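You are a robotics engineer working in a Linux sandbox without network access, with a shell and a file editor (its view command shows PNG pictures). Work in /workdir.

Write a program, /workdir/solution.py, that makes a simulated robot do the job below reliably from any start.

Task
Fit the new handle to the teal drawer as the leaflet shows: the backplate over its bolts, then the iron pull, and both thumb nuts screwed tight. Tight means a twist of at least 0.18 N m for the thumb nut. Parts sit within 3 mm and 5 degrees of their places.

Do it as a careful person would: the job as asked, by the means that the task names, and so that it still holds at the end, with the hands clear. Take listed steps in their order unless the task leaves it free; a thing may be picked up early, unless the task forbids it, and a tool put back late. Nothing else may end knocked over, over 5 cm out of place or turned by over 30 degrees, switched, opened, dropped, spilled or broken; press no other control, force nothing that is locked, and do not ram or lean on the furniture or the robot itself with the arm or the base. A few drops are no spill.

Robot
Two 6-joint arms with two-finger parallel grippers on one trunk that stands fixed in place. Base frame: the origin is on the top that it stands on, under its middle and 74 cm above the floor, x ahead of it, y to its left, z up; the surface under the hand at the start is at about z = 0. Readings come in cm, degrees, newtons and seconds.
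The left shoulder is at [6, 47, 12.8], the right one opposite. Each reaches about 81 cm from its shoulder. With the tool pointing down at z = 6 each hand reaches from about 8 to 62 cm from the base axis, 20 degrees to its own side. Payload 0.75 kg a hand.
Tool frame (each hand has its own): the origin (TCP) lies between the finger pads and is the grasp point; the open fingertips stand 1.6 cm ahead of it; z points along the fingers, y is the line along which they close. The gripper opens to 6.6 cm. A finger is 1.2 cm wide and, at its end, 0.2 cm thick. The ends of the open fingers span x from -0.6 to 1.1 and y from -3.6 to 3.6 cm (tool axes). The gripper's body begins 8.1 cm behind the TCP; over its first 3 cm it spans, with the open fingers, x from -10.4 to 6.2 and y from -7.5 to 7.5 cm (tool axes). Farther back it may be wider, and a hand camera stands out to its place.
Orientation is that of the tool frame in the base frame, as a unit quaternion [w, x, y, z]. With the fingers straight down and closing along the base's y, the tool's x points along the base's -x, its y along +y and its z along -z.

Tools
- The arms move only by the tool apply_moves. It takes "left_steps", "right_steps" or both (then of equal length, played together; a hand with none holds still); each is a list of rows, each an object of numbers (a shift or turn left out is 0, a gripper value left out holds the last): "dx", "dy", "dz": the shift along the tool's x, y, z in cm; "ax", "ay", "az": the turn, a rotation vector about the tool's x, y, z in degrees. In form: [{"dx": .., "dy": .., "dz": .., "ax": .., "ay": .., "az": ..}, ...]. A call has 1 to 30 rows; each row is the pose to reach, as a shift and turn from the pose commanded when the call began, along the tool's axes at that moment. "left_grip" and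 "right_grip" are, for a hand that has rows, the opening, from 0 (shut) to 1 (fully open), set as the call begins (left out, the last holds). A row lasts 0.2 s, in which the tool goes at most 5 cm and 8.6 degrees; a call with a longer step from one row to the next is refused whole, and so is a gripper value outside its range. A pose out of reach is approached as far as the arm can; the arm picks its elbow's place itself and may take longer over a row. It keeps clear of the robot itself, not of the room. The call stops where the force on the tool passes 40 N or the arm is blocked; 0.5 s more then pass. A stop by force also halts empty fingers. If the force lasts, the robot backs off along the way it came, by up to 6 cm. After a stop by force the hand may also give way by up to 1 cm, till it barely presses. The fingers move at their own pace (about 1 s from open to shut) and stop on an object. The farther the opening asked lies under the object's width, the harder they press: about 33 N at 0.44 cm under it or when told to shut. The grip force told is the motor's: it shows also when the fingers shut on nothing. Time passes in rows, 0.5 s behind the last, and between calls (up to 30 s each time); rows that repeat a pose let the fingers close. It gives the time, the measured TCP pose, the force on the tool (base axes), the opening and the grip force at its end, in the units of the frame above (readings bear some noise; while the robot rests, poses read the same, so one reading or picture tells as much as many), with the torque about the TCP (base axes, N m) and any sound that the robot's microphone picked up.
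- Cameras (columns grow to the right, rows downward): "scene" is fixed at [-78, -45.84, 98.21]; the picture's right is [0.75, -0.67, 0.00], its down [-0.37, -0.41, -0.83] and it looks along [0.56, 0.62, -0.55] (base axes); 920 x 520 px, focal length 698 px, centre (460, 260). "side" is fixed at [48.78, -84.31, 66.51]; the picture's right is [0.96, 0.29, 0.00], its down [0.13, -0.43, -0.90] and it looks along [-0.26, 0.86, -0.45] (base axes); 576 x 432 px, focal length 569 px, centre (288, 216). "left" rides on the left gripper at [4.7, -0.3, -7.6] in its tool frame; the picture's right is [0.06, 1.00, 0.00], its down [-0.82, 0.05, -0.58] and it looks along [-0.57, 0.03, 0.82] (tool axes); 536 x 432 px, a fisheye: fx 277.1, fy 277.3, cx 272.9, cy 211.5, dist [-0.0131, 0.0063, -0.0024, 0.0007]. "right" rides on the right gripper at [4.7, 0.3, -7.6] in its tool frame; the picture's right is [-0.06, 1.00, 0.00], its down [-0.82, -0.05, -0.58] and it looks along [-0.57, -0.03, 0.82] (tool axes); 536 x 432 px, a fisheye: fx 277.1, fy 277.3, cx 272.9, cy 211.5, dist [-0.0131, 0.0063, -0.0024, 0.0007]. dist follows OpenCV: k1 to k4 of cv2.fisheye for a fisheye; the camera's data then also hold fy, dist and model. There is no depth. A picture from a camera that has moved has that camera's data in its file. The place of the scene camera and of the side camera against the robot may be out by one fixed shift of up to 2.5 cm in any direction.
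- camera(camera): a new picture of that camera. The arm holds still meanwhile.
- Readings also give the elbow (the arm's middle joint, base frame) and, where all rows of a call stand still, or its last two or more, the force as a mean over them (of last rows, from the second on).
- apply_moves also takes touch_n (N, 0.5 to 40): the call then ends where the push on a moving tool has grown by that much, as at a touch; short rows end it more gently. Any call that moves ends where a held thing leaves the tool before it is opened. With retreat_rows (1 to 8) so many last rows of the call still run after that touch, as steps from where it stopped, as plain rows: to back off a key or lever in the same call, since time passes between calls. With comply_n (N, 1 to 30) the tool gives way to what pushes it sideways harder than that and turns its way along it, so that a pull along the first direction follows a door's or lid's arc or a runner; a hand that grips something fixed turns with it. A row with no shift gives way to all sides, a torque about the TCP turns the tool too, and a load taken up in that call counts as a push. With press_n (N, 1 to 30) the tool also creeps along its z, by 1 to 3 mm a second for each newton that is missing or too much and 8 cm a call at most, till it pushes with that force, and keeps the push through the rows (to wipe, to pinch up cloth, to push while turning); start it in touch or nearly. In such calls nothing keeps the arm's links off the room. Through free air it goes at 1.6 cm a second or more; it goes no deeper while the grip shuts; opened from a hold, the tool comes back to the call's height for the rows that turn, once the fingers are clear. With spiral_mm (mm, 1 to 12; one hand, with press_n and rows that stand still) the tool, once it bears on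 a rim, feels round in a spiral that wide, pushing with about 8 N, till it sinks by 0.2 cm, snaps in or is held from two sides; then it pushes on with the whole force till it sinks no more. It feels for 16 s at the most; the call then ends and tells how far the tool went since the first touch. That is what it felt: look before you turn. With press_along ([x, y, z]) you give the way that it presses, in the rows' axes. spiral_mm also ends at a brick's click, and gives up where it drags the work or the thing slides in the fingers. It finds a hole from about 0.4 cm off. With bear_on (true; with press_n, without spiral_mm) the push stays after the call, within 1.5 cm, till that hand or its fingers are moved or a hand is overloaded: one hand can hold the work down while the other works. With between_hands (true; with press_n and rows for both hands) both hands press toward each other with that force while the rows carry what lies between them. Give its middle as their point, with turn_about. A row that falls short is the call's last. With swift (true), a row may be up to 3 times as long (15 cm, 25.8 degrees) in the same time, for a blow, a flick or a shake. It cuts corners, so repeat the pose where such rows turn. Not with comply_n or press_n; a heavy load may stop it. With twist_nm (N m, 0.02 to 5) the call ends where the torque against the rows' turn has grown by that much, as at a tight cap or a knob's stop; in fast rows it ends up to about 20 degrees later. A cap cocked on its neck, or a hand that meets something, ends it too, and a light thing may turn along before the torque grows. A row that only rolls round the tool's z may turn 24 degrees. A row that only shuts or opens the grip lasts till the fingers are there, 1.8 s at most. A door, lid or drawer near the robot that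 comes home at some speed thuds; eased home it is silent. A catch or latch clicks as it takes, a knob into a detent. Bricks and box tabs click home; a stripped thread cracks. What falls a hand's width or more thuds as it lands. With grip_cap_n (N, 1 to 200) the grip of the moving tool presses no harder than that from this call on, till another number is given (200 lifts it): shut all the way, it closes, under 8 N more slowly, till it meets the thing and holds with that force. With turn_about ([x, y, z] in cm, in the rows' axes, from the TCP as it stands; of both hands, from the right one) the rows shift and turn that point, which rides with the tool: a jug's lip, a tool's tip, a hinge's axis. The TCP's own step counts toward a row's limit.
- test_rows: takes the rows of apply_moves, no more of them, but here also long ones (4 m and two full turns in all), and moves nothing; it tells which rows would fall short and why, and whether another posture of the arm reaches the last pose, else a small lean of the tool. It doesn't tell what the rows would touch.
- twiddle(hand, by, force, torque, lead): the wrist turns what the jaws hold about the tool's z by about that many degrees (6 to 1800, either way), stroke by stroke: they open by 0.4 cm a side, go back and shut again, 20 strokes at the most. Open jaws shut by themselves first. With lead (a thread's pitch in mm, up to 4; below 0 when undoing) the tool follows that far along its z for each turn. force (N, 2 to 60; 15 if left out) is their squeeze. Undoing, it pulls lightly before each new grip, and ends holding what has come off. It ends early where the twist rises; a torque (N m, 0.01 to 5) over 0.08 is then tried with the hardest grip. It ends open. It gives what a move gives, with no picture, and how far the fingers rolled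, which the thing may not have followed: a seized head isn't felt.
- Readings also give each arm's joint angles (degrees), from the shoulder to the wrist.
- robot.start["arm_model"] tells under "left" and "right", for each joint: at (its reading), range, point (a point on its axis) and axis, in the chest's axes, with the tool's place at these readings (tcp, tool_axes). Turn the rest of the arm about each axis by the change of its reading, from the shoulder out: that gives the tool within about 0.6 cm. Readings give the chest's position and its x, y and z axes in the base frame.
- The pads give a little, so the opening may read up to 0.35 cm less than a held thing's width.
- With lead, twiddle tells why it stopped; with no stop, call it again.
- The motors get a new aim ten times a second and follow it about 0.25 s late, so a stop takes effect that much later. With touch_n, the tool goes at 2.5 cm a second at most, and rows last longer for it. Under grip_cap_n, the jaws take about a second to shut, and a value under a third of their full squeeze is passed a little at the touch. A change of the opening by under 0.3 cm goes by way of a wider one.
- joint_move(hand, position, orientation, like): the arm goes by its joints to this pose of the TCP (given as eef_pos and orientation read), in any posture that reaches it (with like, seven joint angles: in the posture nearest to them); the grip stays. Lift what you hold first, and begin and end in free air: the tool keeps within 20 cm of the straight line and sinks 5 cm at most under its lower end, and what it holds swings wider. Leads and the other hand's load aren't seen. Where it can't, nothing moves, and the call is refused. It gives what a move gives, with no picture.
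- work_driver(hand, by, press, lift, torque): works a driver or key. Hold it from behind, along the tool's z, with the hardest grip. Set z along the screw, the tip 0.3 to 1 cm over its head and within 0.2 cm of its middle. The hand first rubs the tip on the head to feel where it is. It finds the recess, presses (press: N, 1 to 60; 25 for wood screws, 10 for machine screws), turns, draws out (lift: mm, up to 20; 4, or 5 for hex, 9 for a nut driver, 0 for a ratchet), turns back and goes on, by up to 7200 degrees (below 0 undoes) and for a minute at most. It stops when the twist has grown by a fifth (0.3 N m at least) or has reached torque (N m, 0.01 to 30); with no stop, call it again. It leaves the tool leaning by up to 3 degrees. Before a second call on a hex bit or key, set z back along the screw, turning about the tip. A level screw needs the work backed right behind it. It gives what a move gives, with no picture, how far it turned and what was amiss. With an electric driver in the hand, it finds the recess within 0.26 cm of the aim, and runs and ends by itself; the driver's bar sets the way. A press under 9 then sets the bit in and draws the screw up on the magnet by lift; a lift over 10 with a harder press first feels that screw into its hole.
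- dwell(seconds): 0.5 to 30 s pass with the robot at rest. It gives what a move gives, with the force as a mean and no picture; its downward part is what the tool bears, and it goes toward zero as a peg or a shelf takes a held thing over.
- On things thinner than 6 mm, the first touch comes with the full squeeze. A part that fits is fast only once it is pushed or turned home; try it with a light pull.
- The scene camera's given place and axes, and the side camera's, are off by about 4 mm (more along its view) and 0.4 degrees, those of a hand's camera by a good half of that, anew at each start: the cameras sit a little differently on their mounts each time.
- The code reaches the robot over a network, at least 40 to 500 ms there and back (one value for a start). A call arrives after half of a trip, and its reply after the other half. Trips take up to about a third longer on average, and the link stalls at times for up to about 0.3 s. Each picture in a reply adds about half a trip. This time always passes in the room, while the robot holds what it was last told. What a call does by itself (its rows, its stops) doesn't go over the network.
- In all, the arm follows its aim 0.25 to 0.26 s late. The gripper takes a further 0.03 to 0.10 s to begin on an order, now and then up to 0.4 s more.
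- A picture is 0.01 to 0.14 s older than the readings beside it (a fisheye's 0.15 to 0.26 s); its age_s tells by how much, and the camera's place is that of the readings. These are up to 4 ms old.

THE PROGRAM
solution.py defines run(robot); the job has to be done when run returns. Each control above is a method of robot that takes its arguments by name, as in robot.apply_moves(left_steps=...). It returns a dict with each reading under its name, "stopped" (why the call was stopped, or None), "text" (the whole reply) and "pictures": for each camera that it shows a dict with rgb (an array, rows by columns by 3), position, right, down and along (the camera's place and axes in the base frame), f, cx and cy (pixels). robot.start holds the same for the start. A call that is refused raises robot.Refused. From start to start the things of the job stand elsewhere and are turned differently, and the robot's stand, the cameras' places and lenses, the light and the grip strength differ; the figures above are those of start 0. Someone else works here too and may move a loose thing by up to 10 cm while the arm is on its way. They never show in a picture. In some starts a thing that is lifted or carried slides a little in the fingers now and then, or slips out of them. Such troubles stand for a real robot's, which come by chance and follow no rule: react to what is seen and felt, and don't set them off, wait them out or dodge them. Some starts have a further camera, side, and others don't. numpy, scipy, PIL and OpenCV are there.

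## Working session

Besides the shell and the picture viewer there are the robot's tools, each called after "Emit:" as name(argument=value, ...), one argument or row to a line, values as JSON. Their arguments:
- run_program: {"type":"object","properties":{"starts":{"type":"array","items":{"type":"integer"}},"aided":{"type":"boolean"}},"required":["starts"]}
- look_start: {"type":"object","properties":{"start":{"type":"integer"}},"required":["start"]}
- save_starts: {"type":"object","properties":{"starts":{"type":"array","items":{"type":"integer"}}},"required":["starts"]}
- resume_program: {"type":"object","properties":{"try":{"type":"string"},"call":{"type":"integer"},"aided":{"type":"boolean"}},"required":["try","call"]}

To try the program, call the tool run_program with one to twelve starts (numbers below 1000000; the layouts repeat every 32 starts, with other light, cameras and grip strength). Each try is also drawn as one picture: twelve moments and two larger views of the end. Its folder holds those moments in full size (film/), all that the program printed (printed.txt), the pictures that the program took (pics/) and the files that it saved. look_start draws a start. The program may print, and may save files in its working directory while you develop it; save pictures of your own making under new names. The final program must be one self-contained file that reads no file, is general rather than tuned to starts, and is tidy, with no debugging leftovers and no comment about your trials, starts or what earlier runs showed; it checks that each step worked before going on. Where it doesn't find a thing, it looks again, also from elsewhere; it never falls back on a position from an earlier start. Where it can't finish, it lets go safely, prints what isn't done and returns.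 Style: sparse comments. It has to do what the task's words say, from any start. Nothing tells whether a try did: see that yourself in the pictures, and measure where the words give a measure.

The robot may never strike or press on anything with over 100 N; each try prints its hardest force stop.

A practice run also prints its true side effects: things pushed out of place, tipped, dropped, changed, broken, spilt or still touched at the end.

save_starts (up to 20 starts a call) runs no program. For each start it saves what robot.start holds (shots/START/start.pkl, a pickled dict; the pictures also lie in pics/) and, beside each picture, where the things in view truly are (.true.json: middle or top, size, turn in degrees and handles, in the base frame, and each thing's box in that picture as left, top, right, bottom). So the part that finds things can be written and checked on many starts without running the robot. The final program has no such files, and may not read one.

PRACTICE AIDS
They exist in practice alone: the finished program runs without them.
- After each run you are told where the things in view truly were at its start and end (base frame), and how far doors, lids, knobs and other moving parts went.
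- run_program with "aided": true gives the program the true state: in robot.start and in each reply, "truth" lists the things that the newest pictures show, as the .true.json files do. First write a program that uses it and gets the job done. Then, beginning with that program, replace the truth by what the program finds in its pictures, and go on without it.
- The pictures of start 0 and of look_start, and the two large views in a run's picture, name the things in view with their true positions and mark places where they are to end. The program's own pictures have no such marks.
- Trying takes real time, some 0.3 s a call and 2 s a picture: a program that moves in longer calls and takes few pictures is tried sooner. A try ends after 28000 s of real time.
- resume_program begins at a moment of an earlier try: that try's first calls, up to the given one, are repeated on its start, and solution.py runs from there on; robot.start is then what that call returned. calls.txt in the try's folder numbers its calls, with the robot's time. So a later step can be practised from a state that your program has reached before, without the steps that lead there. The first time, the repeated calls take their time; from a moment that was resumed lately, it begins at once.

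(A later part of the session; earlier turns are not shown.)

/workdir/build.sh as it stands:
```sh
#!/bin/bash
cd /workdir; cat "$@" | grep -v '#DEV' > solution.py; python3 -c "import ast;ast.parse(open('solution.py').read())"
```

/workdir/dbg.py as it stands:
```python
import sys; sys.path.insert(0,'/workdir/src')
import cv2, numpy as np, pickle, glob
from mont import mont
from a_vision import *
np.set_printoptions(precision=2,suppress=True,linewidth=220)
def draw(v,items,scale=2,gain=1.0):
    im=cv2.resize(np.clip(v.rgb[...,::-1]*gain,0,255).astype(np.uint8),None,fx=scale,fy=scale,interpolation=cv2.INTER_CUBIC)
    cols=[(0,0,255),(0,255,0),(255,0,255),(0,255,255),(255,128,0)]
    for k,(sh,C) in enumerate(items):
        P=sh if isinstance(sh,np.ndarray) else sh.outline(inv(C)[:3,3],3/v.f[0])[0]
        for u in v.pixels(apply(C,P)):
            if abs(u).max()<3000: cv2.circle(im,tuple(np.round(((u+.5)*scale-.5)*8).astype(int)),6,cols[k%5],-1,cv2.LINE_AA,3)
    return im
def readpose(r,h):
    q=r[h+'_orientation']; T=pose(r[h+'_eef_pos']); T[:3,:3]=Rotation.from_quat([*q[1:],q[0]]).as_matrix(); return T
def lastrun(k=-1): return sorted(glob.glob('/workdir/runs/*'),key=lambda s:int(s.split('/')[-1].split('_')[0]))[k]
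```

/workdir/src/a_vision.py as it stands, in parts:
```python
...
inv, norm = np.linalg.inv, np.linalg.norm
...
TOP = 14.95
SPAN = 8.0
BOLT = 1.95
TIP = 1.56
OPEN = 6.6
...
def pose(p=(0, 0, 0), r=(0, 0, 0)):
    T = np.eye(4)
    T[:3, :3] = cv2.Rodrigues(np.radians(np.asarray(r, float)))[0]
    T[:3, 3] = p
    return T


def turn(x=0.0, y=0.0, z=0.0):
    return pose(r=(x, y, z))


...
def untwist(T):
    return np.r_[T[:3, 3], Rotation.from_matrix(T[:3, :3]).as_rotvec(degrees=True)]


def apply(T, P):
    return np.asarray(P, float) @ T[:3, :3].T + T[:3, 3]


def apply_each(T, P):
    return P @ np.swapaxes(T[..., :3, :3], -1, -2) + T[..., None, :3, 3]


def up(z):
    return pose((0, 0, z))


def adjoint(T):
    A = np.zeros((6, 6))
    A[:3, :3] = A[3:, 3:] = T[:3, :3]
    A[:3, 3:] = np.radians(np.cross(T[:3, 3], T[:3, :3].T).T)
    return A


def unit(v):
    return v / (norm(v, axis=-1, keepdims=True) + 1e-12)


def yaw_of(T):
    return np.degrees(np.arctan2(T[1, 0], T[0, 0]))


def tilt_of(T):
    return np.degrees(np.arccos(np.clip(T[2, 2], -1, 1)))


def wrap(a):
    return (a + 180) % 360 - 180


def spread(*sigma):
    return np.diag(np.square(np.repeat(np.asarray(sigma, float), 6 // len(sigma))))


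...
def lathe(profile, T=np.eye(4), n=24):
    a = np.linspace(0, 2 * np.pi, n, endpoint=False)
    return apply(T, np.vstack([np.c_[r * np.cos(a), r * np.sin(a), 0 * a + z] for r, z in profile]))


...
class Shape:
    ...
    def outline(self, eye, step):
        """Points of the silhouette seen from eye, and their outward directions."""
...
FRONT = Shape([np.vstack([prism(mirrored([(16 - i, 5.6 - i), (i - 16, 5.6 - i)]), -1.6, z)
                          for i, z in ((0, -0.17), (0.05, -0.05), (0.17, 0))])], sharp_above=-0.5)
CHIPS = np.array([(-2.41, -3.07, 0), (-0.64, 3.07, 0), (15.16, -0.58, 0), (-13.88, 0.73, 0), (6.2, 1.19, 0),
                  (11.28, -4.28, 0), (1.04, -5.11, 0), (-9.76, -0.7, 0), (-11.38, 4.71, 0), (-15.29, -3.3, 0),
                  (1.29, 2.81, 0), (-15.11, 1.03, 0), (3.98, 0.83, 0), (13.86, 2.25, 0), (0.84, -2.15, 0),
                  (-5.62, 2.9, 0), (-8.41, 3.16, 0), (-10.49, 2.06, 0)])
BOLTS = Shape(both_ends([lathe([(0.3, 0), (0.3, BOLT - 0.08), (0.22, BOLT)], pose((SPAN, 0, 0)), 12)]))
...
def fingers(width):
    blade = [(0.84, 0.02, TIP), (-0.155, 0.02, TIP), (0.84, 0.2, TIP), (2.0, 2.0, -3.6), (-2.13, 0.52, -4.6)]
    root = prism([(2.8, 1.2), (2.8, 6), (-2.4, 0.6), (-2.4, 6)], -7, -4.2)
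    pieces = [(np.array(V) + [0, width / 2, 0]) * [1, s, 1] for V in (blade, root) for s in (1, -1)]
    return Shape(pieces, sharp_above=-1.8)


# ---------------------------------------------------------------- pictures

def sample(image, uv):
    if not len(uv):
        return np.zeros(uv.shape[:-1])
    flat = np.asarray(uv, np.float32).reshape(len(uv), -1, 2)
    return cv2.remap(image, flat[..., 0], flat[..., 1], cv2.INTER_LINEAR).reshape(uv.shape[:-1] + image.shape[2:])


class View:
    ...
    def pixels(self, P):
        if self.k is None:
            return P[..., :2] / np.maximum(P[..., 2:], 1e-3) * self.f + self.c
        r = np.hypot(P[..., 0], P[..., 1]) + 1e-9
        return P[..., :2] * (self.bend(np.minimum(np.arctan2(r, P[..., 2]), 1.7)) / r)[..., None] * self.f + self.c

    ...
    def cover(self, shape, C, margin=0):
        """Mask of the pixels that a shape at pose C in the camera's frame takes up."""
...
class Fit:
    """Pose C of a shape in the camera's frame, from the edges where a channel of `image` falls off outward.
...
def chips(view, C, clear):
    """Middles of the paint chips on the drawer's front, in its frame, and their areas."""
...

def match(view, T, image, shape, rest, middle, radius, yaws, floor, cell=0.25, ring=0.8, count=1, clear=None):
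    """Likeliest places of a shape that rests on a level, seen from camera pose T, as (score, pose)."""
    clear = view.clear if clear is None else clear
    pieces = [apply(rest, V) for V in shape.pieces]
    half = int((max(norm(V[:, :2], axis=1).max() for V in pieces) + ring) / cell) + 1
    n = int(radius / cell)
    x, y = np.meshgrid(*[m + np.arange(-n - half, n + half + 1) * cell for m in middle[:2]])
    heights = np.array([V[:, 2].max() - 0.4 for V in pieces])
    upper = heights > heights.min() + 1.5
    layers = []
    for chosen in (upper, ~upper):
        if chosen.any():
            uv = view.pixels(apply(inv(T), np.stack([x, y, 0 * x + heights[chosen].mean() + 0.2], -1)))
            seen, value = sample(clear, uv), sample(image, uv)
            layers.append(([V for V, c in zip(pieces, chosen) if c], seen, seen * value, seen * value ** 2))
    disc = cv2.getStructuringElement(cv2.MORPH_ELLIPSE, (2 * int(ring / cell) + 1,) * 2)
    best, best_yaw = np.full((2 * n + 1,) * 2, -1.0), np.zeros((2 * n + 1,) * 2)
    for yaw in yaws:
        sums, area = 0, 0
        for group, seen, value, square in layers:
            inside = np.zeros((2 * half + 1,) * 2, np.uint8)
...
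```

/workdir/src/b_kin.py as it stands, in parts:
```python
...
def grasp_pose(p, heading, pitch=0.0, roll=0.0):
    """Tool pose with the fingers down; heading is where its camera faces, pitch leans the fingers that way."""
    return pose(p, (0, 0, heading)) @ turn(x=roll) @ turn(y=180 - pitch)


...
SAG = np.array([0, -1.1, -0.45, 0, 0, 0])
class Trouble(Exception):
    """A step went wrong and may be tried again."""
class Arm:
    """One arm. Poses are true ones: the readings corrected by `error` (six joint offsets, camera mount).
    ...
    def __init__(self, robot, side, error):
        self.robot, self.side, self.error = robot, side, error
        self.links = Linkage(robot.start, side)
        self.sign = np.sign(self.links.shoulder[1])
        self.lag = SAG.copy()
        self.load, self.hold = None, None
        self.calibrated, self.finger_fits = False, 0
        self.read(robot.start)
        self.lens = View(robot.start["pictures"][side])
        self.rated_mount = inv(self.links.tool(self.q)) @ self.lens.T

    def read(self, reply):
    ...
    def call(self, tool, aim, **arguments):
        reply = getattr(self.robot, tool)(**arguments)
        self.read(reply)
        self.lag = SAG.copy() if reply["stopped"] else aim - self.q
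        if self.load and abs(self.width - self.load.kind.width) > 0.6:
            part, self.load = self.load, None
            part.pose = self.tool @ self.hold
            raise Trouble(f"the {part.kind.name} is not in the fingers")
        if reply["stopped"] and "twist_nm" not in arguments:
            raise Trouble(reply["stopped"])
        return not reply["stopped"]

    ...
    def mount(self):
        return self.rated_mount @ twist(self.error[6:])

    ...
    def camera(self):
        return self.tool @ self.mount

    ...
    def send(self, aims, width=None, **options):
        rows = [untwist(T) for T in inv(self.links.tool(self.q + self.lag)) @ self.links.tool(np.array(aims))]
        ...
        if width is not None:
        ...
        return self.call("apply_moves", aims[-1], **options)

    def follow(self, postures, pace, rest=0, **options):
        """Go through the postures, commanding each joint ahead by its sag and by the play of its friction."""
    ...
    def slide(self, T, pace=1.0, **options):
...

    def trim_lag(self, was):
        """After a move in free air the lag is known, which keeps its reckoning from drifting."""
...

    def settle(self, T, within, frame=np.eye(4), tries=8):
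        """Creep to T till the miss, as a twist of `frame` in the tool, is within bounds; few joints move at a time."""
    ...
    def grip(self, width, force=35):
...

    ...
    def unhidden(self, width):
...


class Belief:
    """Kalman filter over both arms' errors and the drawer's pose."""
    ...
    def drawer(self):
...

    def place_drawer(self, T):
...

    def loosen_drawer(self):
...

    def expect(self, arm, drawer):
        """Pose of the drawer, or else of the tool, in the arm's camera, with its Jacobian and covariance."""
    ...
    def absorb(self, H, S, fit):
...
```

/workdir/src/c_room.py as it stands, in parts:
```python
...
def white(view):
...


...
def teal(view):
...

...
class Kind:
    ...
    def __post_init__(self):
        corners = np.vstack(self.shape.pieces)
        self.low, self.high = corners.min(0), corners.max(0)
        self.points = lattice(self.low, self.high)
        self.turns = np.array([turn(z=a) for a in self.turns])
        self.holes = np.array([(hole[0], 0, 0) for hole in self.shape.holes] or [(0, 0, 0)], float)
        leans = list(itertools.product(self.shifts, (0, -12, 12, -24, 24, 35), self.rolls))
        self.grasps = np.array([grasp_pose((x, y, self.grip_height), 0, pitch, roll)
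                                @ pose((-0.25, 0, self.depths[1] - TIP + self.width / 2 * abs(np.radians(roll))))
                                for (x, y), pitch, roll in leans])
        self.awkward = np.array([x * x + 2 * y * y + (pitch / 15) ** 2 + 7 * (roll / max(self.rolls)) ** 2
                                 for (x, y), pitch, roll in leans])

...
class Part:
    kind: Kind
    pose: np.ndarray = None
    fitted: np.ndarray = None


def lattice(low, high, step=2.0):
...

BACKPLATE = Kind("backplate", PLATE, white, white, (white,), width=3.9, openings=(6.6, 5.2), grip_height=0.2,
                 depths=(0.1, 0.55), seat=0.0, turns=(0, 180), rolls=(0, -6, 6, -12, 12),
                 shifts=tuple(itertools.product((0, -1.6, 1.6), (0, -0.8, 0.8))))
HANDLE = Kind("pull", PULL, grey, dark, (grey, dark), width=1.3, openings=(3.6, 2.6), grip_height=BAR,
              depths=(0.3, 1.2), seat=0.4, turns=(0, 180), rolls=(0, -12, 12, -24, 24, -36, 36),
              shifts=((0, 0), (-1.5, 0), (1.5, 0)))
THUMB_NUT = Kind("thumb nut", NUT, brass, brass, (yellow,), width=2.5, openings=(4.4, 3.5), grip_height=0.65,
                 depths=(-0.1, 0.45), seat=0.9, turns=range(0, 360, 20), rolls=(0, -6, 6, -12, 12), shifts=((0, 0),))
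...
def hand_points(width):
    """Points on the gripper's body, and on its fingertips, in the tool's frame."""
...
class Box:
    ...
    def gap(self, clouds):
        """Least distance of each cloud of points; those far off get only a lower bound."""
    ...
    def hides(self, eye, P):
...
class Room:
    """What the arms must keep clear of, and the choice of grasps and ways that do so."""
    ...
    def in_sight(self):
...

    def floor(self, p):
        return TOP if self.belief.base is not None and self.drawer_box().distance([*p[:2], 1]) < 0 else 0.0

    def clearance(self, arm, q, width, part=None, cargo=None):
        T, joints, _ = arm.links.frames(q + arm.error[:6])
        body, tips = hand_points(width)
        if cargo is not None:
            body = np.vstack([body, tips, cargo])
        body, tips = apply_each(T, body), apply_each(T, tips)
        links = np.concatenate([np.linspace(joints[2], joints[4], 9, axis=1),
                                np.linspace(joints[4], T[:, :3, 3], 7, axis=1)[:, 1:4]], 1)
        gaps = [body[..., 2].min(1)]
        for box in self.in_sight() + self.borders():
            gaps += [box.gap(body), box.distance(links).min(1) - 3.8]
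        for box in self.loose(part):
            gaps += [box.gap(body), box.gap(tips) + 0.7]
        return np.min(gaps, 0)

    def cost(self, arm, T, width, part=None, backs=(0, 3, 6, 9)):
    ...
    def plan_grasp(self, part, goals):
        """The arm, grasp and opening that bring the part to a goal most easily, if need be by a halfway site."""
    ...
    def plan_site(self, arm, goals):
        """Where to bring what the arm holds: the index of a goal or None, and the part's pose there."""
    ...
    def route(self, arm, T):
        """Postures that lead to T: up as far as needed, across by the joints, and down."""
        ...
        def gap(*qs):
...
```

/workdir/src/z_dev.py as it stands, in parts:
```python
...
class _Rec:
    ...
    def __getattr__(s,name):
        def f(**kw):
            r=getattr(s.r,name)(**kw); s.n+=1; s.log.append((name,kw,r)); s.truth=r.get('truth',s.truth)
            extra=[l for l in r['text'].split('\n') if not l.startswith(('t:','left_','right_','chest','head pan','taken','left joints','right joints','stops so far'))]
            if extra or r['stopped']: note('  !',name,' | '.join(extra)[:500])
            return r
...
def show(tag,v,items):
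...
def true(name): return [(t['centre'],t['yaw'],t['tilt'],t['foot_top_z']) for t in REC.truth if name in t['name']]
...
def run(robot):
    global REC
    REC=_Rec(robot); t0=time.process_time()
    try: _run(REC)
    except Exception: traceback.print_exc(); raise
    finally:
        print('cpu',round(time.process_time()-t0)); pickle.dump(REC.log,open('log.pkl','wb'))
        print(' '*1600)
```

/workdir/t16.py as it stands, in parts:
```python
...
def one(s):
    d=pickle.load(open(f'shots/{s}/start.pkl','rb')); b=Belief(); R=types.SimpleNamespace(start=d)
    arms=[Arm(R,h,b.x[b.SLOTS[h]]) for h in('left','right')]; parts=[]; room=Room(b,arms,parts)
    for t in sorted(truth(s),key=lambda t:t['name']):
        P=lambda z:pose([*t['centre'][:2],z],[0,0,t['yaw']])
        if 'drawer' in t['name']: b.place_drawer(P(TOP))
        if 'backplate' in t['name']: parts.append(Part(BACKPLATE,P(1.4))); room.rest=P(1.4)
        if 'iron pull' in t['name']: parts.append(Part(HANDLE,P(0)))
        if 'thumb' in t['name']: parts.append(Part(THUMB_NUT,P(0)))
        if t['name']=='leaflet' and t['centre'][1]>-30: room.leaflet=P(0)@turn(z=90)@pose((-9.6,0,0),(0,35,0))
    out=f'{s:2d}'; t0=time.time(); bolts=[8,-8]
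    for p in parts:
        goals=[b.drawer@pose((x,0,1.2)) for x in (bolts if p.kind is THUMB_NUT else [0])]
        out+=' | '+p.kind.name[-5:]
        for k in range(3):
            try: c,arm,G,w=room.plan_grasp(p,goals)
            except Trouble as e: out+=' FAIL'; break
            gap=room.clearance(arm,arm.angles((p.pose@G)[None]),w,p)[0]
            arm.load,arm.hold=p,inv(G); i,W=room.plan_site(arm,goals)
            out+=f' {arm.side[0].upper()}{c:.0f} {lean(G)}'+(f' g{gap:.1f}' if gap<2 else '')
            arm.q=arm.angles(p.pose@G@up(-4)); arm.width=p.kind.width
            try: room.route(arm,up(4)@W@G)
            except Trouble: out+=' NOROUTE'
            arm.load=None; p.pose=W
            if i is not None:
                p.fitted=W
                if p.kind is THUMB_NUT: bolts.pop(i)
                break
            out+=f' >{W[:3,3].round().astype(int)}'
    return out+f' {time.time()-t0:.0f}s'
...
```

```bash
cd /workdir && sed -i 's/7, axis=1)\[1:4\]\], 1)/7, axis=1)[:, 1:4]], 1)/' src/c_room.py && sed -i 's/Pool(8)/Pool(2)/' t16.py && time OMP_NUM_THREADS=1 timeout 560 python3 t16.py 2>&1 | tail -34
```

```text
 0 | plate L0 p0 r0 | pull L1 p0 r0 g1.7 | b nut R1 p12 r0 | b nut L1 p12 r0 1s
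 1 | plate L1 p0 r0 | pull L0 p0 r0 | b nut R3 p24 r0 | b nut R7 p35 r0 1s
 2 | plate L4 p-24 r0 g1.7 | pull L0 p0 r0 | b nut R0 p0 r0 | b nut L3 p24 r0 1s
 3 | plate L1 p0 r0 g1.6 | pull L0 p0 r0 | b nut R3 p24 r0 | b nut L3 p24 r0 1s
 4 | plate L0 p0 r0 | pull L3 p0 r24 | b nut R3 p24 r0 | b nut L0 p0 r0 1s
 5 | plate L0 p0 r0 g1.8 | pull L0 p0 r0 | b nut R3 p-24 r0 | b nut R12 p35 r0 g0.7 2s
 6 | plate L0 p0 r0 | pull L0 p0 r0 | b nut R1 p12 r0 | b nut L4 p24 r0 1s
 7 | plate L1 p12 r0 | pull L2 p12 r12 | b nut L3 p-24 r0 g1.9 | b nut R0 p0 r0 1s
 8 | plate L0 p0 r0 | pull L0 p0 r0 | b nut R2 p-12 r0 | b nut L0 p0 r0 1s
 9 | plate L1 p0 r0 | pull L1 p0 r-12 g1.8 | b nut R0 p0 r0 | b nut R3 p24 r0 g1.7 1s
10 | plate L6 p12 r0 g1.5 | pull L0 p0 r0 | b nut L1 p12 r0 | b nut L2 p12 r0 1s
11 | plate L1 p12 r0 g2.0 | pull L1 p12 r0 | b nut R0 p0 r0 | b nut R2 p-12 r0 1s
12 | plate L3 p0 r-6 g1.8 | pull L3 p0 r24 | b nut R1 p12 r0 | b nut R10 p0 r0 >[14 -2  0] L0 p0 r0 3s
13 | plate L5 p-12 r6 | pull L2 p-12 r12 | b nut R0 p0 r0 | b nut L1 p12 r0 1s
14 | plate L3 p0 r0 g1.7 | pull L0 p0 r0 | b nut R3 p-24 r0 g1.9 | b nut R6 p35 r0 1s
15 | plate L0 p0 r0 | pull L0 p0 r0 | b nut R1 p-12 r0 g1.8 | b nut L0 p0 r0 1s
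16 | plate L0 p0 r0 | pull L0 p0 r0 | b nut R0 p0 r0 | b nut R3 p-24 r0 1s
17 | plate L3 p24 r0 | pull L9 p0 r36 | b nut L0 p0 r0 | b nut R1 p12 r0 1s
18 | plate L0 p0 r0 | pull L0 p0 r0 | b nut R0 p0 r0 | b nut R1 p12 r0 1s
19 | plate L2 p12 r0 g1.9 | pull L0 p0 r0 | b nut R3 p24 r0 | b nut L5 p35 r0 1s
20 | plate L0 p0 r0 | pull L1 p12 r-12 | b nut R3 p-24 r0 g1.9 | b nut R3 p24 r0 1s
21 | plate L0 p0 r0 g1.9 | pull L0 p0 r0 | b nut R1 p12 r0 | b nut R6 p35 r0 1s
22 | plate L0 p0 r0 | pull L1 p12 r0 g1.8 | b nut L0 p0 r0 | b nut L0 p0 r0 2s
23 | plate L3 p0 r-6 g1.9 | pull L0 p0 r0 | b nut FAIL | b nut L3 p-24 r0 g1.7 1s
24 | plate L3 p12 r0 g1.8 | pull L1 p12 r12 | b nut R3 p-24 r0 | b nut L1 p12 r0 g1.9 1s
25 | plate L0 p0 r0 | pull L0 p0 r0 | b nut R0 p0 r0 | b nut L3 p-24 r0 1s
26 | plate L2 p-12 r0 g1.7 | pull L0 p0 r0 | b nut L1 p12 r0 | b nut R4 p-24 r0 1s
27 | plate L0 p0 r0 | pull L3 p0 r-24 g1.9 | b nut L0 p0 r0 | b nut L2 p12 r0 1s
28 | plate L0 p0 r0 | pull L0 p0 r0 | b nut R1 p12 r0 | b nut R6 p35 r0 1s
29 | plate L0 p0 r0 | pull L0 p0 r0 | b nut L0 p0 r0 | b nut L0 p0 r0 1s
30 | plate L0 p0 r0 | pull L0 p0 r0 | b nut L3 p24 r0 | b nut L0 p0 r0 1s
31 | plate L3 p24 r0 | pull L4 p24 r12 | b nut R0 p0 r0 g1.9 | b nut R1 p12 r0 g1.6 1s
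real	0m22.298s
user	0m39.096s
sys	0m0.667s
```

```bash
cd /workdir && python3 - <<'E'
s=open('/workdir/src/c_room.py').read()
s=s.replace("(0, -12, 12, -24, 24, 35)","(0, -12, 12, -24, 24, -35, 35)")
s=s.replace("""    def floor(self, p):""","""    def fittings(self):
        if self.belief.base is None:
            return []
        bar = [Box((-3.2, -0.7, 0), (3.2, 0.7, 4.4), self.belief.drawer) for p in self.parts
               if p.kind is HANDLE and p.fitted is not None]
        return bar + [Box((-9, -0.5, 0), (9, 0.5, 2.2), self.belief.drawer)]

    def floor(self, p):""")
s=s.replace("        return np.min(gaps, 0)\n","        return np.min(gaps + [box.gap(body) for box in self.fittings()], 0)\n")
s+='''
    def viewpoint(self, arms, points, distances, used=()):
        """The arm and tool pose from which most of the points are seen, away from the places in `used`."""
        plans = []
        for arm in arms:
            T = np.array([grasp_pose(points.mean(0), heading, pitch) @ pose([0.17 * d, 0, -d] - arm.mount[:3, 3])
                          for heading in range(0, 360, 15) for pitch in (-30, -10, 10, 30) for d in distances])
            cost = self.cost(arm, T, OPEN, backs=(0, -3))
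            clear = arm.unhidden(OPEN)
            for c, tool in zip(cost[cost < np.inf], T[cost < np.inf]):
                eye = (tool @ arm.mount)[:3, 3]
                seen = sample(clear, arm.lens.pixels(apply(inv(tool @ arm.mount), points)))
                seen *= ~np.any([box.hides(eye, points + [0, 0, 0.3]) for box in self.in_sight()], 0)
                sight = eye - points.mean(0)
                c += 30 * (1 - seen.mean()) + 15 * (1 - unit(sight)[2]) + 0.25 * norm(sight)
                plans.append((c + sum(max(0, 12 - norm(eye - p)) for p in used), arm, tool))
        if not plans:
            raise Trouble("no hand gets near enough to look")
        return min(plans, key=lambda plan: plan[0])[1:]
'''
open('/workdir/src/c_room.py','w').write(s)
E
cat > src/d_eyes.py <<'E'
from c_room import *  #DEV
note = show = lambda *a: None  #DEV


# -------------------------------------------------------------- perception

class Eyes:
    """Finds things in pictures. `front` is the drawer's pose as the last picture showed it."""

    def __init__(self, room):
        self.room, self.belief = room, room.belief
        self.front = None
        self.leaflet_votes = 0

    def fit_fingers(self, arm, view):
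        if arm.finger_fits < 3 and arm.width > OPEN - 0.15:
            C, H, S = self.belief.expect(arm, drawer=False)
            image = np.dstack([-view.g, 2 * view.b - 2.6 * view.r, 0.5 * view.g])
            fit = Fit(view, fingers(OPEN), image, C, S, (16, 10, 5, 2, 2), arm.lens.clear)
            if fit.share > 0.85:
                self.belief.absorb(H, S, fit)
                arm.finger_fits += 1

    def look(self, arm):
        view = arm.look()
        self.fit_fingers(arm, view)
        return view

    @staticmethod
    def spot_drawer(view, middle=(28, 5), radius=30, cell=0.6):
        return match(view, teal(view), FRONT, up(TOP), middle, radius, range(0, 180, 4), 0.02, cell, 1.5)[0]

    def fit_drawer(self, arm, view, clear, begin=None):
        C, H, S = self.belief.expect(arm, drawer=True)
        near = C if begin is None else begin
        for part in self.room.parts:
            if part.fitted is not None:
                clear = clear * (1 - view.cover(part.kind.shape, near @ part.fitted, 4))
        strays = []

        def marks(C):
            found = chips(view, C, clear * (1 - view.cover(BOLTS, C, 3)))[:, :3]
            apart = norm(found[:, None] - CHIPS, axis=2)
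            known = apart.min(1) < 0.5
            strays.append((~known).sum())
            return CHIPS[apart.argmin(1)[known]], view.pixels(apply(C, found[known]))

        fit = Fit(view, FRONT, view.g - view.r, C, S, (14, 8, 5, 3, 2), clear, marks, 2, begin=begin)
        fit.sound = fit.share > 0.7 and fit.good > 40 and strays[-1] <= 3 + 2 * fit.marks
        note(' drawer', fit.share, fit.good, fit.marks, strays[-1], fit.shift)  #LOG
        view.items = getattr(view, 'items', []) + [(FRONT, fit.C), (BOLTS, fit.C)]; show('drawer', view, view.items)  #LOG
        return H, S, fit

    def follow_drawer(self, arm, view, clear=None):
        """Update the drawer's pose and the arm's errors from a picture; search for the drawer if it has moved."""
        belief, clear = self.belief, view.clear if clear is None else clear
        H, S, fit = self.fit_drawer(arm, view, clear) if arm.calibrated else (None, None, None)
        if not (fit and fit.sound):
            W = self.spot_drawer(view, belief.drawer[:3, 3], 16, 0.4)[1]
            C = Fit(view, FRONT, view.g - view.r, inv(view.T) @ W, spread(0.5, 2), (20, 12, 6, 4), clear, least=2).C
            kept, trials = (belief.base, belief.x.copy(), belief.P.copy()), []
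            anew = arm.calibrated or not any(other.calibrated for other in self.room.arms)
            for flip in (turn(), turn(z=180)):
                if anew or norm((W - belief.drawer)[:2, 3]) > 4.5:
                    belief.place_drawer(W @ flip)
                if abs(yaw_of(inv(belief.drawer) @ W @ flip)) < 90:
                    trials.append((belief.base, *self.fit_drawer(arm, view, clear, C @ flip)))
            belief.base, H, S, fit = max(trials, key=lambda trial: trial[3].marks + trial[3].share)
            if fit.share < 0.7 or fit.good < 40:
                belief.base, belief.x[:], belief.P = kept
                raise Trouble("the drawer is not where it was")
        belief.absorb(H, S, fit)
        view.T, arm.calibrated = arm.camera, True
        self.front = view.T @ fit.C

    def open_table(self, view):
        """Mask of the pixels that show the table."""
        h, w = view.r.shape
        rays = view.rays(np.stack(np.meshgrid(np.arange(1.5, w, 4), np.arange(1.5, h, 4)), -1)) @ view.T[:3, :3].T
        eye = view.T[:3, 3]
        ground = eye + rays * eye[2] / np.maximum(-rays[..., 2:], 0.05)
        shown = ~np.any([box.hides(eye, ground) for box in self.room.in_sight()], 0) & (rays[..., 2] < -0.25)
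        return view.clear * cv2.resize(cv2.erode(shown.astype(np.float32), None), (w, h),
                                       interpolation=cv2.INTER_NEAREST)

    def find_leaflet(self, view):
        places = np.array([pose((x, y, 0), (0, 0, yaw)) for x in np.arange(40, 58, 0.75) for y in range(-22, 38)
                           for yaw in range(-10, 11, 2)]) @ turn(y=35)
        rim = np.array([(0, y, 0) for y in range(-20, 21, 2)] + [(0, s * 21, z) for s in (1, -1) for z in range(1, 20, 2)])
        inward = 0.7 * np.array([(0, 0, 1)] * 21 + [(0, -1, 0)] * 10 + [(0, 1, 0)] * 10)
        light = np.log(cv2.GaussianBlur(white(view), (0, 0), 1) + 10)
        clear = view.clear * (1 - view.cover(FRONT, inv(view.T) @ self.belief.drawer, 4))
        inner, outer = (view.pixels(apply_each(inv(view.T) @ places, P)) for P in (rim + inward, rim - inward))
        step = np.clip(sample(light, inner) - sample(light, outer), -0.1, 0.4) - 0.12
        self.leaflet_votes = self.leaflet_votes + (step * sample(clear, inner) * sample(clear, outer)).sum(1)
        if self.leaflet_votes.max() > 3:
            self.room.leaflet = places[self.leaflet_votes.argmax()]
        note(' leaflet', self.leaflet_votes.max(), untwist(places[self.leaflet_votes.argmax()] @ turn(y=-35) @ pose((9.6, 0, 0))))  #LOG

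    def measure(self, view, kind, W, table=None):
        """How well the part's outline shows near the pose W, from 0 to 1, and its pose."""
        on_table = self.room.floor(W[:3, 3]) == 0
        clear = view.clear if not on_table else self.open_table(view) if table is None else table
        C, image = inv(view.T) @ W, kind.image(view)
        far = norm(C[:3, 3])
        reaches = (int(np.clip(300 / far, 5, 20)), int(np.clip(150 / far, 4, 10)), 4, 2, 2)
        long = kind is not THUMB_NUT
        step = 3 if long else 2
        fit = Fit(view, kind.shape, image, C, spread(1, 1, 0.1, 0.4, 0.4, 4 if long else 0.01), reaches, clear, step=step)
        if long:
            leaning = Fit(view, kind.shape, image, fit.C, spread(0.5, 0.5, 0.6, 4, 4, 2), (8, 4, 2, 2), clear, step=step)
            fit = leaning if leaning.good > 1.08 * fit.good + 3 else fit
        whole = len(kind.shape.outline(inv(fit.C)[:3, 3], step / view.f[0])[0])
        quality = fit.good / max(fit.seen, (0.4 if long else 0.7) * whole) - 0.3 * max(abs(fit.swell) - 1, 0)
        return quality, view.T @ fit.C

    def search(self, view, kind):
        """All that looks like a loose part of this kind, as (quality, pose)."""
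        table, eye, D = self.open_table(view), view.T[:3, 3], self.belief.drawer
        ahead = view.T[:3, :3] @ [0, -0.42, 0.91]
        middle = eye + ahead * eye[2] / max(-ahead[2], 0.6)
        levels = [(z, kind.on_table, table, middle, min(14 + 0.7 * eye[2], 42))
                  for z in ((0, 1.4) if kind is BACKPLATE else (0,))]
        if eye[2] > TOP + 8:
            levels.append((TOP + min(kind.seat, 0.2), kind.on_drawer, view.clear, D[:3, 3], 16))
        found, long = [], kind is not THUMB_NUT
        for z, feature, clear, middle, radius in levels:
            for score, W in match(view, feature(view), kind.shape, up(z), middle, radius,
                                  range(0, 180, 4) if long else (0,), 4 if long else 12, 0.3 if long else 0.2,
                                  count=2 if long else 5, clear=clear):
                if score > 0.45 and self.may_lie(kind, W):
                    quality, W = self.measure(view, kind, W, table)
                    found.append((min(quality, score + 0.15), W))
                    note('  cand', kind.name, score, quality, untwist(W))  #LOG
        show('search', view, [(kind.shape, inv(view.T) @ W) for q, W in found if q > .4])  #LOG
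        return sorted(found, key=lambda f: -f[0])

    def may_lie(self, kind, W):
        x, y, z = p = W[:3, 3]
        taken = [(self.belief.drawer @ part.fitted)[:2, 3] for part in self.room.parts
                 if part.kind is kind and part.fitted is not None]
        return (-10 < x < 56 and -48 < y < 66 and abs(self.room.floor(p) - z) < 5
                and all(norm(p[:2] - other) > 2 for other in taken))

    def follow_load(self, arm, view):
        """Measure where the held part sits in the fingers; gives the pixels that it leaves clear."""
        kind, to_camera = arm.load.kind, inv(arm.mount)
        image, A = kind.image(view), adjoint(inv(arm.taken))
        give = (0.25, 0.08, 0.1, 1.5, 2, 1) if kind is THUMB_NUT else (0.4, 0.12, 0.25, 4, 4, 1.5)

        def attempt(hold, slack):
            return Fit(view, kind.shape, image, to_camera @ arm.taken, slack ** 2 * A @ spread(*give) @ A.T,
                       (14, 8, 4, 2, 2), step=2.5, begin=to_camera @ hold)

        fit = attempt(arm.hold, 1)
        if fit.share < 0.75 or abs(fit.swell) > 0.9:
            slid = [pose((x, 0, z), (roll, pitch, 0)) @ arm.hold for x, z, roll, pitch in (
                (0, 0, 0, 0), (1, 0, 0, 0), (-1, 0, 0, 0), (0, 0.6, 0, 0), (0, 0, 0, 10), (0, 0, 0, -10),
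                (0, 0, 0, 22), (0, 0, 0, -22), (0, 0, 15, 0), (0, 0, -15, 0))]
            fit = max([fit] + [attempt(hold, 2.5) for hold in slid], key=lambda f: f.good)
            if fit.share > 0.6:
                arm.taken = arm.mount @ fit.C
        note(' held', fit.share, fit.swell, untwist(turn(y=180) @ arm.mount @ fit.C))  #LOG
        view.items = [(kind.shape, fit.C)]  #LOG
        if fit.share < 0.45:
            show('held', view, view.items)  #LOG
            raise Trouble(f"the {kind.name} cannot be made out in the fingers")
        arm.hold = arm.mount @ fit.C
        return view.clear * (1 - view.cover(kind.shape, fit.C, 3))
E
cat > src/e_job.py <<'E'
from d_eyes import *  #DEV


# --------------------------------------------------------------------- job

LOOKOUTS = ((36, 18), (17, 24), (40, 36), (20, 4), (8, 22), (26, 46))
TIGHT = 0.26


class Unfinished(Exception):
    pass


class Job:
    def __init__(self, robot):
        self.robot, self.belief = robot, Belief()
        self.arms = [Arm(robot, side, self.belief.x[slot]) for side, slot in Belief.SLOTS.items()]
        self.parts = [Part(BACKPLATE), Part(HANDLE), Part(THUMB_NUT), Part(THUMB_NUT)]
        self.room = Room(self.belief, self.arms, self.parts)
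        self.eyes = Eyes(self.room)
        self.arm = self.arms[0]
        self.false_leads = []

    def persist(self, step, tries, *arguments):
        for _ in range(tries):
            try:
                return step(*arguments)
            except (Trouble, self.robot.Refused) as trouble:
                reason = str(trouble)
                print("Trying again:", reason)
                note('^^^', [t[:3] for n in ('backplate', 'iron pull', 'thumb') for t in true(n)])  #LOG
        raise Unfinished(reason)

    # moving

    def travel(self, arm, T, width=None):
        for other in self.arms:
            if other is not arm:
                self.park(other)
        self.arm = arm
        way = [arm.q] + self.room.route(arm, T)
        if width is not None and width > arm.width + 0.3 and len(way) > 2:
            arm.follow(way[1:-1], 3)
            way = way[-2:]
        arm.follow(way[1:], 3, rest=3, width=width)
        arm.trim_lag(way[-2])

    def park(self, arm):
        if arm.sign * arm.tool[1, 3] < 41 or arm.tool[2, 3] < 28:
            arm.follow(self.room.route(arm, grasp_pose((27, 45 * arm.sign, 33), 0)), 3, rest=2)

    def let_go(self):
        arm, part = self.arm, self.arm.load
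        part.pose, arm.load = arm.tool @ arm.hold, None
        arm.grip(part.kind.openings[1])
        arm.slide(arm.tool @ up(-4))

    # finding

    def lookouts(self, first):
        for some in (LOOKOUTS[:2], LOOKOUTS[2:]):
            for arm in sorted(self.arms, key=lambda arm: arm is not first):
                for x, y in some:
                    poses = np.array([grasp_pose((x, y * arm.sign, z), 0, pitch, roll * arm.sign)
                                      for z in (33, 28) for pitch, roll in ((0, 0), (8, -12), (12, -25))])
                    cost = self.room.cost(arm, poses, OPEN, backs=(0,)) + 0.5 * np.arange(len(poses))
                    if cost.min() < np.inf:
                        yield arm, poses[cost.argmin()]

    def find_drawer(self):
        for arm in self.arms:
            self.eyes.fit_fingers(arm, arm.lens)
        views = [View(picture) for picture in self.robot.start["pictures"].values()] if self.belief.base is None else []
        score, W = max(map(self.eyes.spot_drawer, views), key=lambda found: found[0], default=(0, None))
        note('drawer hint', score, untwist(W))  #LOG
        for arm, T in self.lookouts(self.arms[0]):
            if score > 0.6:
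                break
            self.travel(arm, T, OPEN)
            score, W = self.eyes.spot_drawer(self.eyes.look(arm))
        if score <= 0.6:
            raise Trouble("the drawer is not in view")
        self.belief.place_drawer(W)
        self.study_drawer(self.arms[0])

    def study_drawer(self, arm):
        """Two views of the drawer give its place and how far the arm's readings are off."""
        used = []
        for distances in ((26, 32, 40), (18, 23, 29, 36)):
            top = apply(self.belief.drawer, lattice((-16, -5.6, 0), (16, 5.6, 0), 3))
            self.travel(*self.room.viewpoint([arm], top, distances, used), OPEN)
            self.eyes.follow_drawer(arm, self.eyes.look(arm))
            used.append(arm.camera[:3, 3])
        note('calibrated', arm.side, arm.error, untwist(self.belief.drawer))  #LOG

    def view_from(self, arm, T):
        if not arm.calibrated:
            self.study_drawer(arm)
        self.travel(arm, T, OPEN)
        return self.eyes.look(arm)

    def take_in(self, view, parts, least=0.62, near=None):
        """Give each of the parts that has no known place the likeliest one in the picture."""
        for kind in {part.kind: None for part in parts if part.pose is None}:
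            found = [(quality - 0.2 * sum(norm(W[:2, 3] - p) < 2 for k, p in self.false_leads if k is kind), W)
                     for quality, W in self.eyes.search(view, kind)]
            for quality, W in sorted(found, key=lambda f: (0 if near is None else 0.02 * norm(f[1][:3, 3] - near)) - f[0]):
                alike = [part for part in self.parts if part.kind is kind]
                missing = [part for part in parts if part.kind is kind and part.pose is None]
                known = any(p.pose is not None and norm((p.pose - W)[:2, 3]) < 2.2 for p in alike)
                if quality > least and missing and not known:
                    self.set_place(missing[0], W)

    def set_place(self, part, W):
        part.pose = W
        if part.kind is BACKPLATE and abs(W[2, 3] - 1.4) < 0.5:
            self.room.rest = W

    def survey(self):
        views = [self.view_from(arm, T) for arm, T in itertools.islice(self.lookouts(self.arms[0]), 2)]
        for view in views:
            self.eyes.find_leaflet(view)
        for view in views:
            self.take_in(view, self.parts)

    def find(self, part):
        """Look for a part, first about the place where it was last known and then all over the table."""
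        used = []
        for radius, distances in ((7, (24, 30, 38)), (13, (34, 42)), (13, (34, 42))) if part.last is not None else ():
            around = part.last * [1, 1, 0] + lathe([(radius, 0), (radius / 2, 0), (1, 0)], n=10)
            around[:, 2] = [self.room.floor(p) for p in around]
            arms = [arm for arm in self.arms if arm.calibrated]
            view = self.view_from(*self.room.viewpoint(arms, around, distances, used))
            used.append(view.T[:3, 3])
            self.take_in(view, [part], near=part.last)
            if part.pose is not None:
                return
        others = [part] + [other for other in self.parts if other is not part]
        for least in (0.62, 0.42):
            for arm, T in self.lookouts(self.arms[part.kind is THUMB_NUT]):
                view = self.view_from(arm, T)
                if self.room.leaflet is None:
                    self.eyes.find_leaflet(view)
                self.take_in(view, others if least > 0.5 else [part], least)
                if part.pose is not None:
                    return
        raise Unfinished(f"the {part.kind.name} is not to be seen")

    def look_again(self, part):
        """Measure the part from where the hand is; follow it if it has moved."""
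        view, before = self.eyes.look(self.arm), part.pose
        if before[2, 3] > TOP - 2:
            self.belief.loosen_drawer()
            self.eyes.follow_drawer(self.arm, view)
        quality, W = self.eyes.measure(view, part.kind, before)
        note(' part', part.kind.name, quality, untwist(inv(before) @ W)); show('part', view, [(part.kind.shape, inv(view.T) @ W)])  #LOG
        if quality < 0.7:
            part.pose, part.last = None, before[:3, 3]
            self.take_in(view, [part], max(quality, 0.55), part.last)
        if part.pose is before or (part.pose is None and quality > 0.55):
            self.set_place(part, W)
        if part.pose is None:
            self.false_leads.append((part.kind, before[:2, 3]))
            raise Trouble(f"the {part.kind.name} is not where it was")

    # handling

    def pick(self, part, goals):
        _, arm, grasp, width = self.room.plan_grasp(part, goals)
        note('plan', part.kind.name, _, arm.side, untwist(grasp @ turn(y=180)), width)  #LOG
        if not arm.calibrated:
            self.study_drawer(arm)
        planned = part.pose @ grasp
        bearable = self.room.cost(arm, planned, width, part) + 4
        self.travel(arm, planned @ up(-9), width)
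        for back in (3.5, 0, None):
            self.look_again(part)
            T = part.pose @ grasp
            off = untwist(inv(planned) @ T)
            if norm(off[:3]) > (2.5 if back else 0.6) or norm(off[3:]) > 12 or self.room.cost(arm, T, width, part) > bearable:
                raise Trouble(f"the {part.kind.name} has moved")
            planned = T
            if back is not None:
                arm.slide(T @ up(-back), 1.5 if back else 0.7)
            else:
                arm.settle(T, (0.15, 0.15, 0.12, 1, 2, 1) if part.kind is THUMB_NUT else (0.3, 0.15, 0.13, 1, 2, 1))
        hold = inv(arm.tool) @ part.pose
        hold[1, 3] -= (hold @ [0, 0, part.kind.grip_height, 1])[1]
        arm.load, arm.hold, arm.taken = part, hold, hold
        arm.grip(0)
        note('grasped', arm.width, untwist(turn(y=180) @ hold))  #LOG
        arm.slide(arm.tool @ up(-3))

    def watch(self):
        """Measure the drawer, and the held part, anew; gives the part's pose in the drawer's frame."""
        arm = self.arm
        view = self.eyes.look(arm)
        clear = self.eyes.follow_load(arm, view)
        self.belief.loosen_drawer()
        self.eyes.follow_drawer(arm, view, clear)
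        return inv(self.eyes.front) @ arm.tool @ arm.hold

    def set_down(self, W):
        arm = self.arm
        self.travel(arm, up(3) @ W @ inv(arm.hold))
        T = W @ inv(arm.hold)
        lowest = apply(T, hand_points(arm.load.kind.openings[1])[1])[:, 2].min()
        arm.slide(up(max(self.room.floor(W[:3, 3]) - lowest, 0) + 0.05) @ T, 0.5)
        part = arm.load
        self.let_go()
        part.pose = W

    def slip_on(self, W):
        """Bring the held part over the bolts that stand at W, see that they enter it, lower it and let go."""
        arm, part = self.arm, self.arm.load
        nut = part.kind is THUMB_NUT
        self.travel(arm, up(TOP + BOLT + 2.2 - W[2, 3]) @ W @ inv(arm.hold))
        self.watch()
        seat = min((seat @ R for seat in self.seats(part) for R in part.kind.turns),
                   key=lambda seat: norm(untwist(inv(self.eyes.front @ seat) @ W) * [1, 1, 1, 0, 0, 0.3]))
        seat[2, 3] = 0

        def tool_at(z, aside=(0, 0)):
            return self.eyes.front @ pose((*aside, z)) @ seat @ inv(arm.hold)

        def offset():
            holes = apply(self.watch(), part.kind.holes) - apply(seat, part.kind.holes)
            note('  holes', holes.ravel(), arm.lag[1], [t[:3] for t in true({'pull': 'iron pull', 'thumb nut': 'thumb'}.get(part.kind.name, 'backplate')) if t[0][2] > 10])  #LOG
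            return norm(holes[:, :2], axis=1).max(), holes[:, 2].max()

        if norm((tool_at(BOLT + 2.2) - arm.tool)[:3, 3]) > 2.5:
            raise Trouble("the drawer or the held part has moved")
        for aside in [(0, 0)] * 3 + [(0.13, 0), (-0.13, 0), (0, 0.13), (0, -0.13)]:
            arm.slide(tool_at(BOLT + 1, aside), 0.7)
            offset()
            arm.settle(tool_at(BOLT + 0.6, aside), (0.06, 0.06, 0.25, 1, 0.6, 4 if nut else 0.25), arm.hold)
            arm.slide(tool_at(BOLT - 0.8, aside), 0.35)
            arm.settle(tool_at(BOLT - (0.4 if nut else 0.8), aside), (0.15, 0.15, 0.15 if nut else 0.3, 3, 1.5, 5), arm.hold, 3)
            miss, height = offset()
            if miss < 0.3 and height < BOLT - (0.15 if nut else 0.35):
                break
            arm.slide(up(0.9) @ arm.tool, 0.7)
        else:
            raise Trouble(f"the {part.kind.name} does not go over its bolts")
        if not nut:
            T = tool_at(part.kind.seat + 0.25)
            arm.slide(up(max(TOP + 0.2 - apply(T, hand_points(part.kind.openings[1])[1])[:, 2].min(), 0)) @ T, 0.4)
        self.let_go()
        part.pose = self.eyes.front @ (pose((*seat[:2, 3], 1.55)) if nut else up(part.kind.seat) @ seat)
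        self.look_again(part)

    def seats(self, part):
        if part.kind is not THUMB_NUT:
            return [up(part.kind.seat)]
        taken = [other.fitted[0, 3] for other in self.parts if other.kind is THUMB_NUT and other.fitted is not None]
        return [pose((x, 0, 1.55)) for x in (SPAN, -SPAN) if x not in taken]

    def seat_of(self, part):
        """The seat that the part has been seen on, if any."""
        if part.pose is None or self.arm.load:
            return None
        X = inv(self.eyes.front) @ part.pose
        for seat in self.seats(part):
            off = min((apply(X @ R, part.kind.holes) - apply(seat, part.kind.holes) for R in part.kind.turns), key=norm)
            if norm(off) < 3: note('  seat?', off.ravel(), tilt_of(X))  #LOG
            if (abs(off) < ((0.45, 0.45, 1) if part.kind is THUMB_NUT else (0.25, 0.2, 0.28))).all() and tilt_of(X) < 4:
                return seat
        return None

    def bring(self, part):
        """Carry the part to its seat, by way of a new grasp if need be."""
        for _ in range(4):
            if not self.arm.load and part.pose is None:
                self.find(part)
                if self.seat_of(part) is not None:
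                    self.travel(*self.room.viewpoint([self.arm], apply(part.pose, part.kind.points), (17, 22, 28)))
                    self.look_again(part)
            if self.seat_of(part) is not None:
                return self.seat_of(part)
            goals = [self.belief.drawer @ seat for seat in self.seats(part)]
            if not self.arm.load:
                self.pick(part, goals)
            goal, W = self.room.plan_site(self.arm, goals)
            note('site', goal, untwist(W))  #LOG
            if goal is None:
                self.set_down(W)
            else:
                self.slip_on(W)
        raise Trouble(f"the {part.kind.name} is not in its place yet")

    # screwing

    def screwing_pose(self, arm, seat, height):
        """Upright tool over a bolt with the fingertips at this height and the wrist in the middle of its roll."""
        T = self.eyes.front @ grasp_pose((*seat[:2, 3], height + TIP), 0)
        return T @ turn(z=-arm.angles(T)[5])

    def screw(self, part, seat):
        rolls = np.arange(-130, 131, 10)

        def sweep(arm):
            T = self.screwing_pose(arm, seat, 1.2) @ np.array([turn(z=roll) for roll in rolls])
            cost = self.room.cost(arm, T, 3.5, part, (0,))
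            runs, count = ndi.label(cost < cost.min() + 7)
            free = runs == 1 + np.argmax(np.bincount(runs, minlength=2)[1:])
            return (cost.min() + 0.3 * (~free).sum() - (arm is self.arm), arm, rolls[free]) if count else (np.inf,)

        plan = min(map(sweep, self.arms), key=lambda plan: plan[0])
        if plan[0] == np.inf:
            raise Unfinished("no hand can stand upright over the bolt")
        _, arm, (low, *_, high) = plan
        if not arm.calibrated:
            self.study_drawer(arm)
        along = [wrap(yaw_of(inv(self.screwing_pose(arm, seat, 0)) @ self.eyes.front) + a) for a in (60, -60, 120, -120)]
        facing = turn(z=np.clip(min(along, key=abs), low, high))
        self.travel(arm, self.screwing_pose(arm, seat, 4.6) @ facing, 3.7)
        self.look_again(part)
        if self.seat_of(part) is None:
            raise Trouble("the thumb nut is off its bolt")
        arm.slide(self.screwing_pose(arm, seat, 1.5) @ facing, 0.6)
        self.look_again(part)
        T = self.screwing_pose(arm, seat, 1.3) @ facing
        arm.settle(T, (0.07, 0.07, 0.12, 0.8, 0.8, 5), up(1.2))
        note('screw', arm.side, low, high, untwist(inv(T) @ arm.tool))  #LOG
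        stance = arm.angles(T) + SAG

        def roll(to, step, wait, **options):
            begin = arm.q[5] + arm.lag[5]
            angles = [begin] * wait + list(np.linspace(begin, to, int(abs(to - begin) / step) + 2)[1:])
            return arm.send([np.r_[stance[:5], angle] for angle in angles], **options)

        turned, firm, held = 0, 0, 0
        for _ in range(40):
            roll(arm.q[5], 20, 1, width=3.5)
            roll(low, 22, 0)
            arm.grip(0, 35 if firm else 8)
            if abs(arm.width - part.kind.width) > 0.4:
                arm.grip(3.7)
                raise Trouble("the fingers missed the thumb nut")
            if firm:
                step = min(4 + 4 * firm, 20)
                roll(min(low + 8 * step, high), step, 0)
                held = held + 1 if arm.torque > TIGHT else 0
                firm = 0 if arm.torque < 0.11 else firm + (not held)
            else:
                firm = int(not roll(high, 22, 0, twist_nm=0.1) or turned > 2300)
            turned += arm.q[5] - low
            note('  stroke', round(turned), firm, held, arm.torque, arm.lag[5], arm.width, (inv(self.eyes.front) @ arm.tool @ up(TIP))[:3, 3], [t[:3] for t in true('thumb') if norm(t[0][:2] - arm.tool[:2, 3]) < 4])  #LOG
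            if held == 2 or firm > 8:
                break
        roll(arm.q[5], 20, 1, width=3.7)
        roll(arm.angles(T)[5], 22, 0)
        arm.slide(arm.tool @ up(-3.5))
        if held < 2:
            raise Trouble("the thumb nut did not come tight")

    def fit(self, part):
        seat = self.bring(part)
        if part.kind is THUMB_NUT:
            self.screw(part, seat)
            seat = pose((*seat[:2, 3], part.kind.seat))
        part.fitted = seat

    def leave(self):
        arm = self.arm
        if arm.load:
            self.set_down(self.room.plan_site(arm, [])[1])
        if arm.width < 3:
            arm.grip(3.7)
        for arm in self.arms:
            self.park(arm)

    def work(self):
        try:
            self.persist(self.find_drawer, 3)
            self.persist(self.survey, 3)
            for part in self.parts:
                self.persist(self.fit, 12, part)
                print(f"The {part.kind.name} is fitted.")
        except Unfinished as reason:
            print(f"Stopped: {reason}.")
            print("Not fitted:", ", ".join(part.kind.name for part in self.parts if part.fitted is None))
        try:
            self.persist(self.leave, 3)
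        except Unfinished as reason:
            print(f"The hands are not clear: {reason}.")


def run(robot):
    Job(robot).work()
E
python3 - <<'E'
s=open('/workdir/src/a_vision.py').read()
s=s.replace("def match(view, T, image,","def match(view, image,").replace("apply(inv(T), np.stack([x, y, 0 * x + heights","apply(inv(view.T), np.stack([x, y, 0 * x + heights").replace("on a level, seen from camera pose T, as","on a level, as")
open('/workdir/src/a_vision.py','w').write(s)
s=open('/workdir/src/b_kin.py').read()
s=s.replace("self.load, self.hold = None, None","self.load, self.hold, self.taken = None, None, None").replace("part.pose = self.tool @ self.hold","part.pose, part.last = None, (self.tool @ self.hold)[:3, 3]")
open('/workdir/src/b_kin.py','w').write(s)
s=open('/workdir/src/c_room.py').read()
s=s.replace("    fitted: np.ndarray = None\n","    last: np.ndarray = None\n    fitted: np.ndarray = None\n")
open('/workdir/src/c_room.py','w').write(s)
s=open('/workdir/src/z_dev.py').read()
s=s.replace("        print(' '*1600)\n","        print(' '*1600)\n").replace("if extra or r['stopped']:","if extra and 'torque grew' not in extra[0]:").replace("[:500]","[:160]")
open('/workdir/src/z_dev.py','w').write(s)
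E
cat > dev.sh <<'E'
#!/bin/bash
cd /workdir; ./build.sh src/a_vision.py src/b_kin.py src/c_room.py src/d_eyes.py src/e_job.py src/z_dev.py
E
chmod +x dev.sh; ./dev.sh; wc -l solution.py
```

```text
1485 solution.py
```

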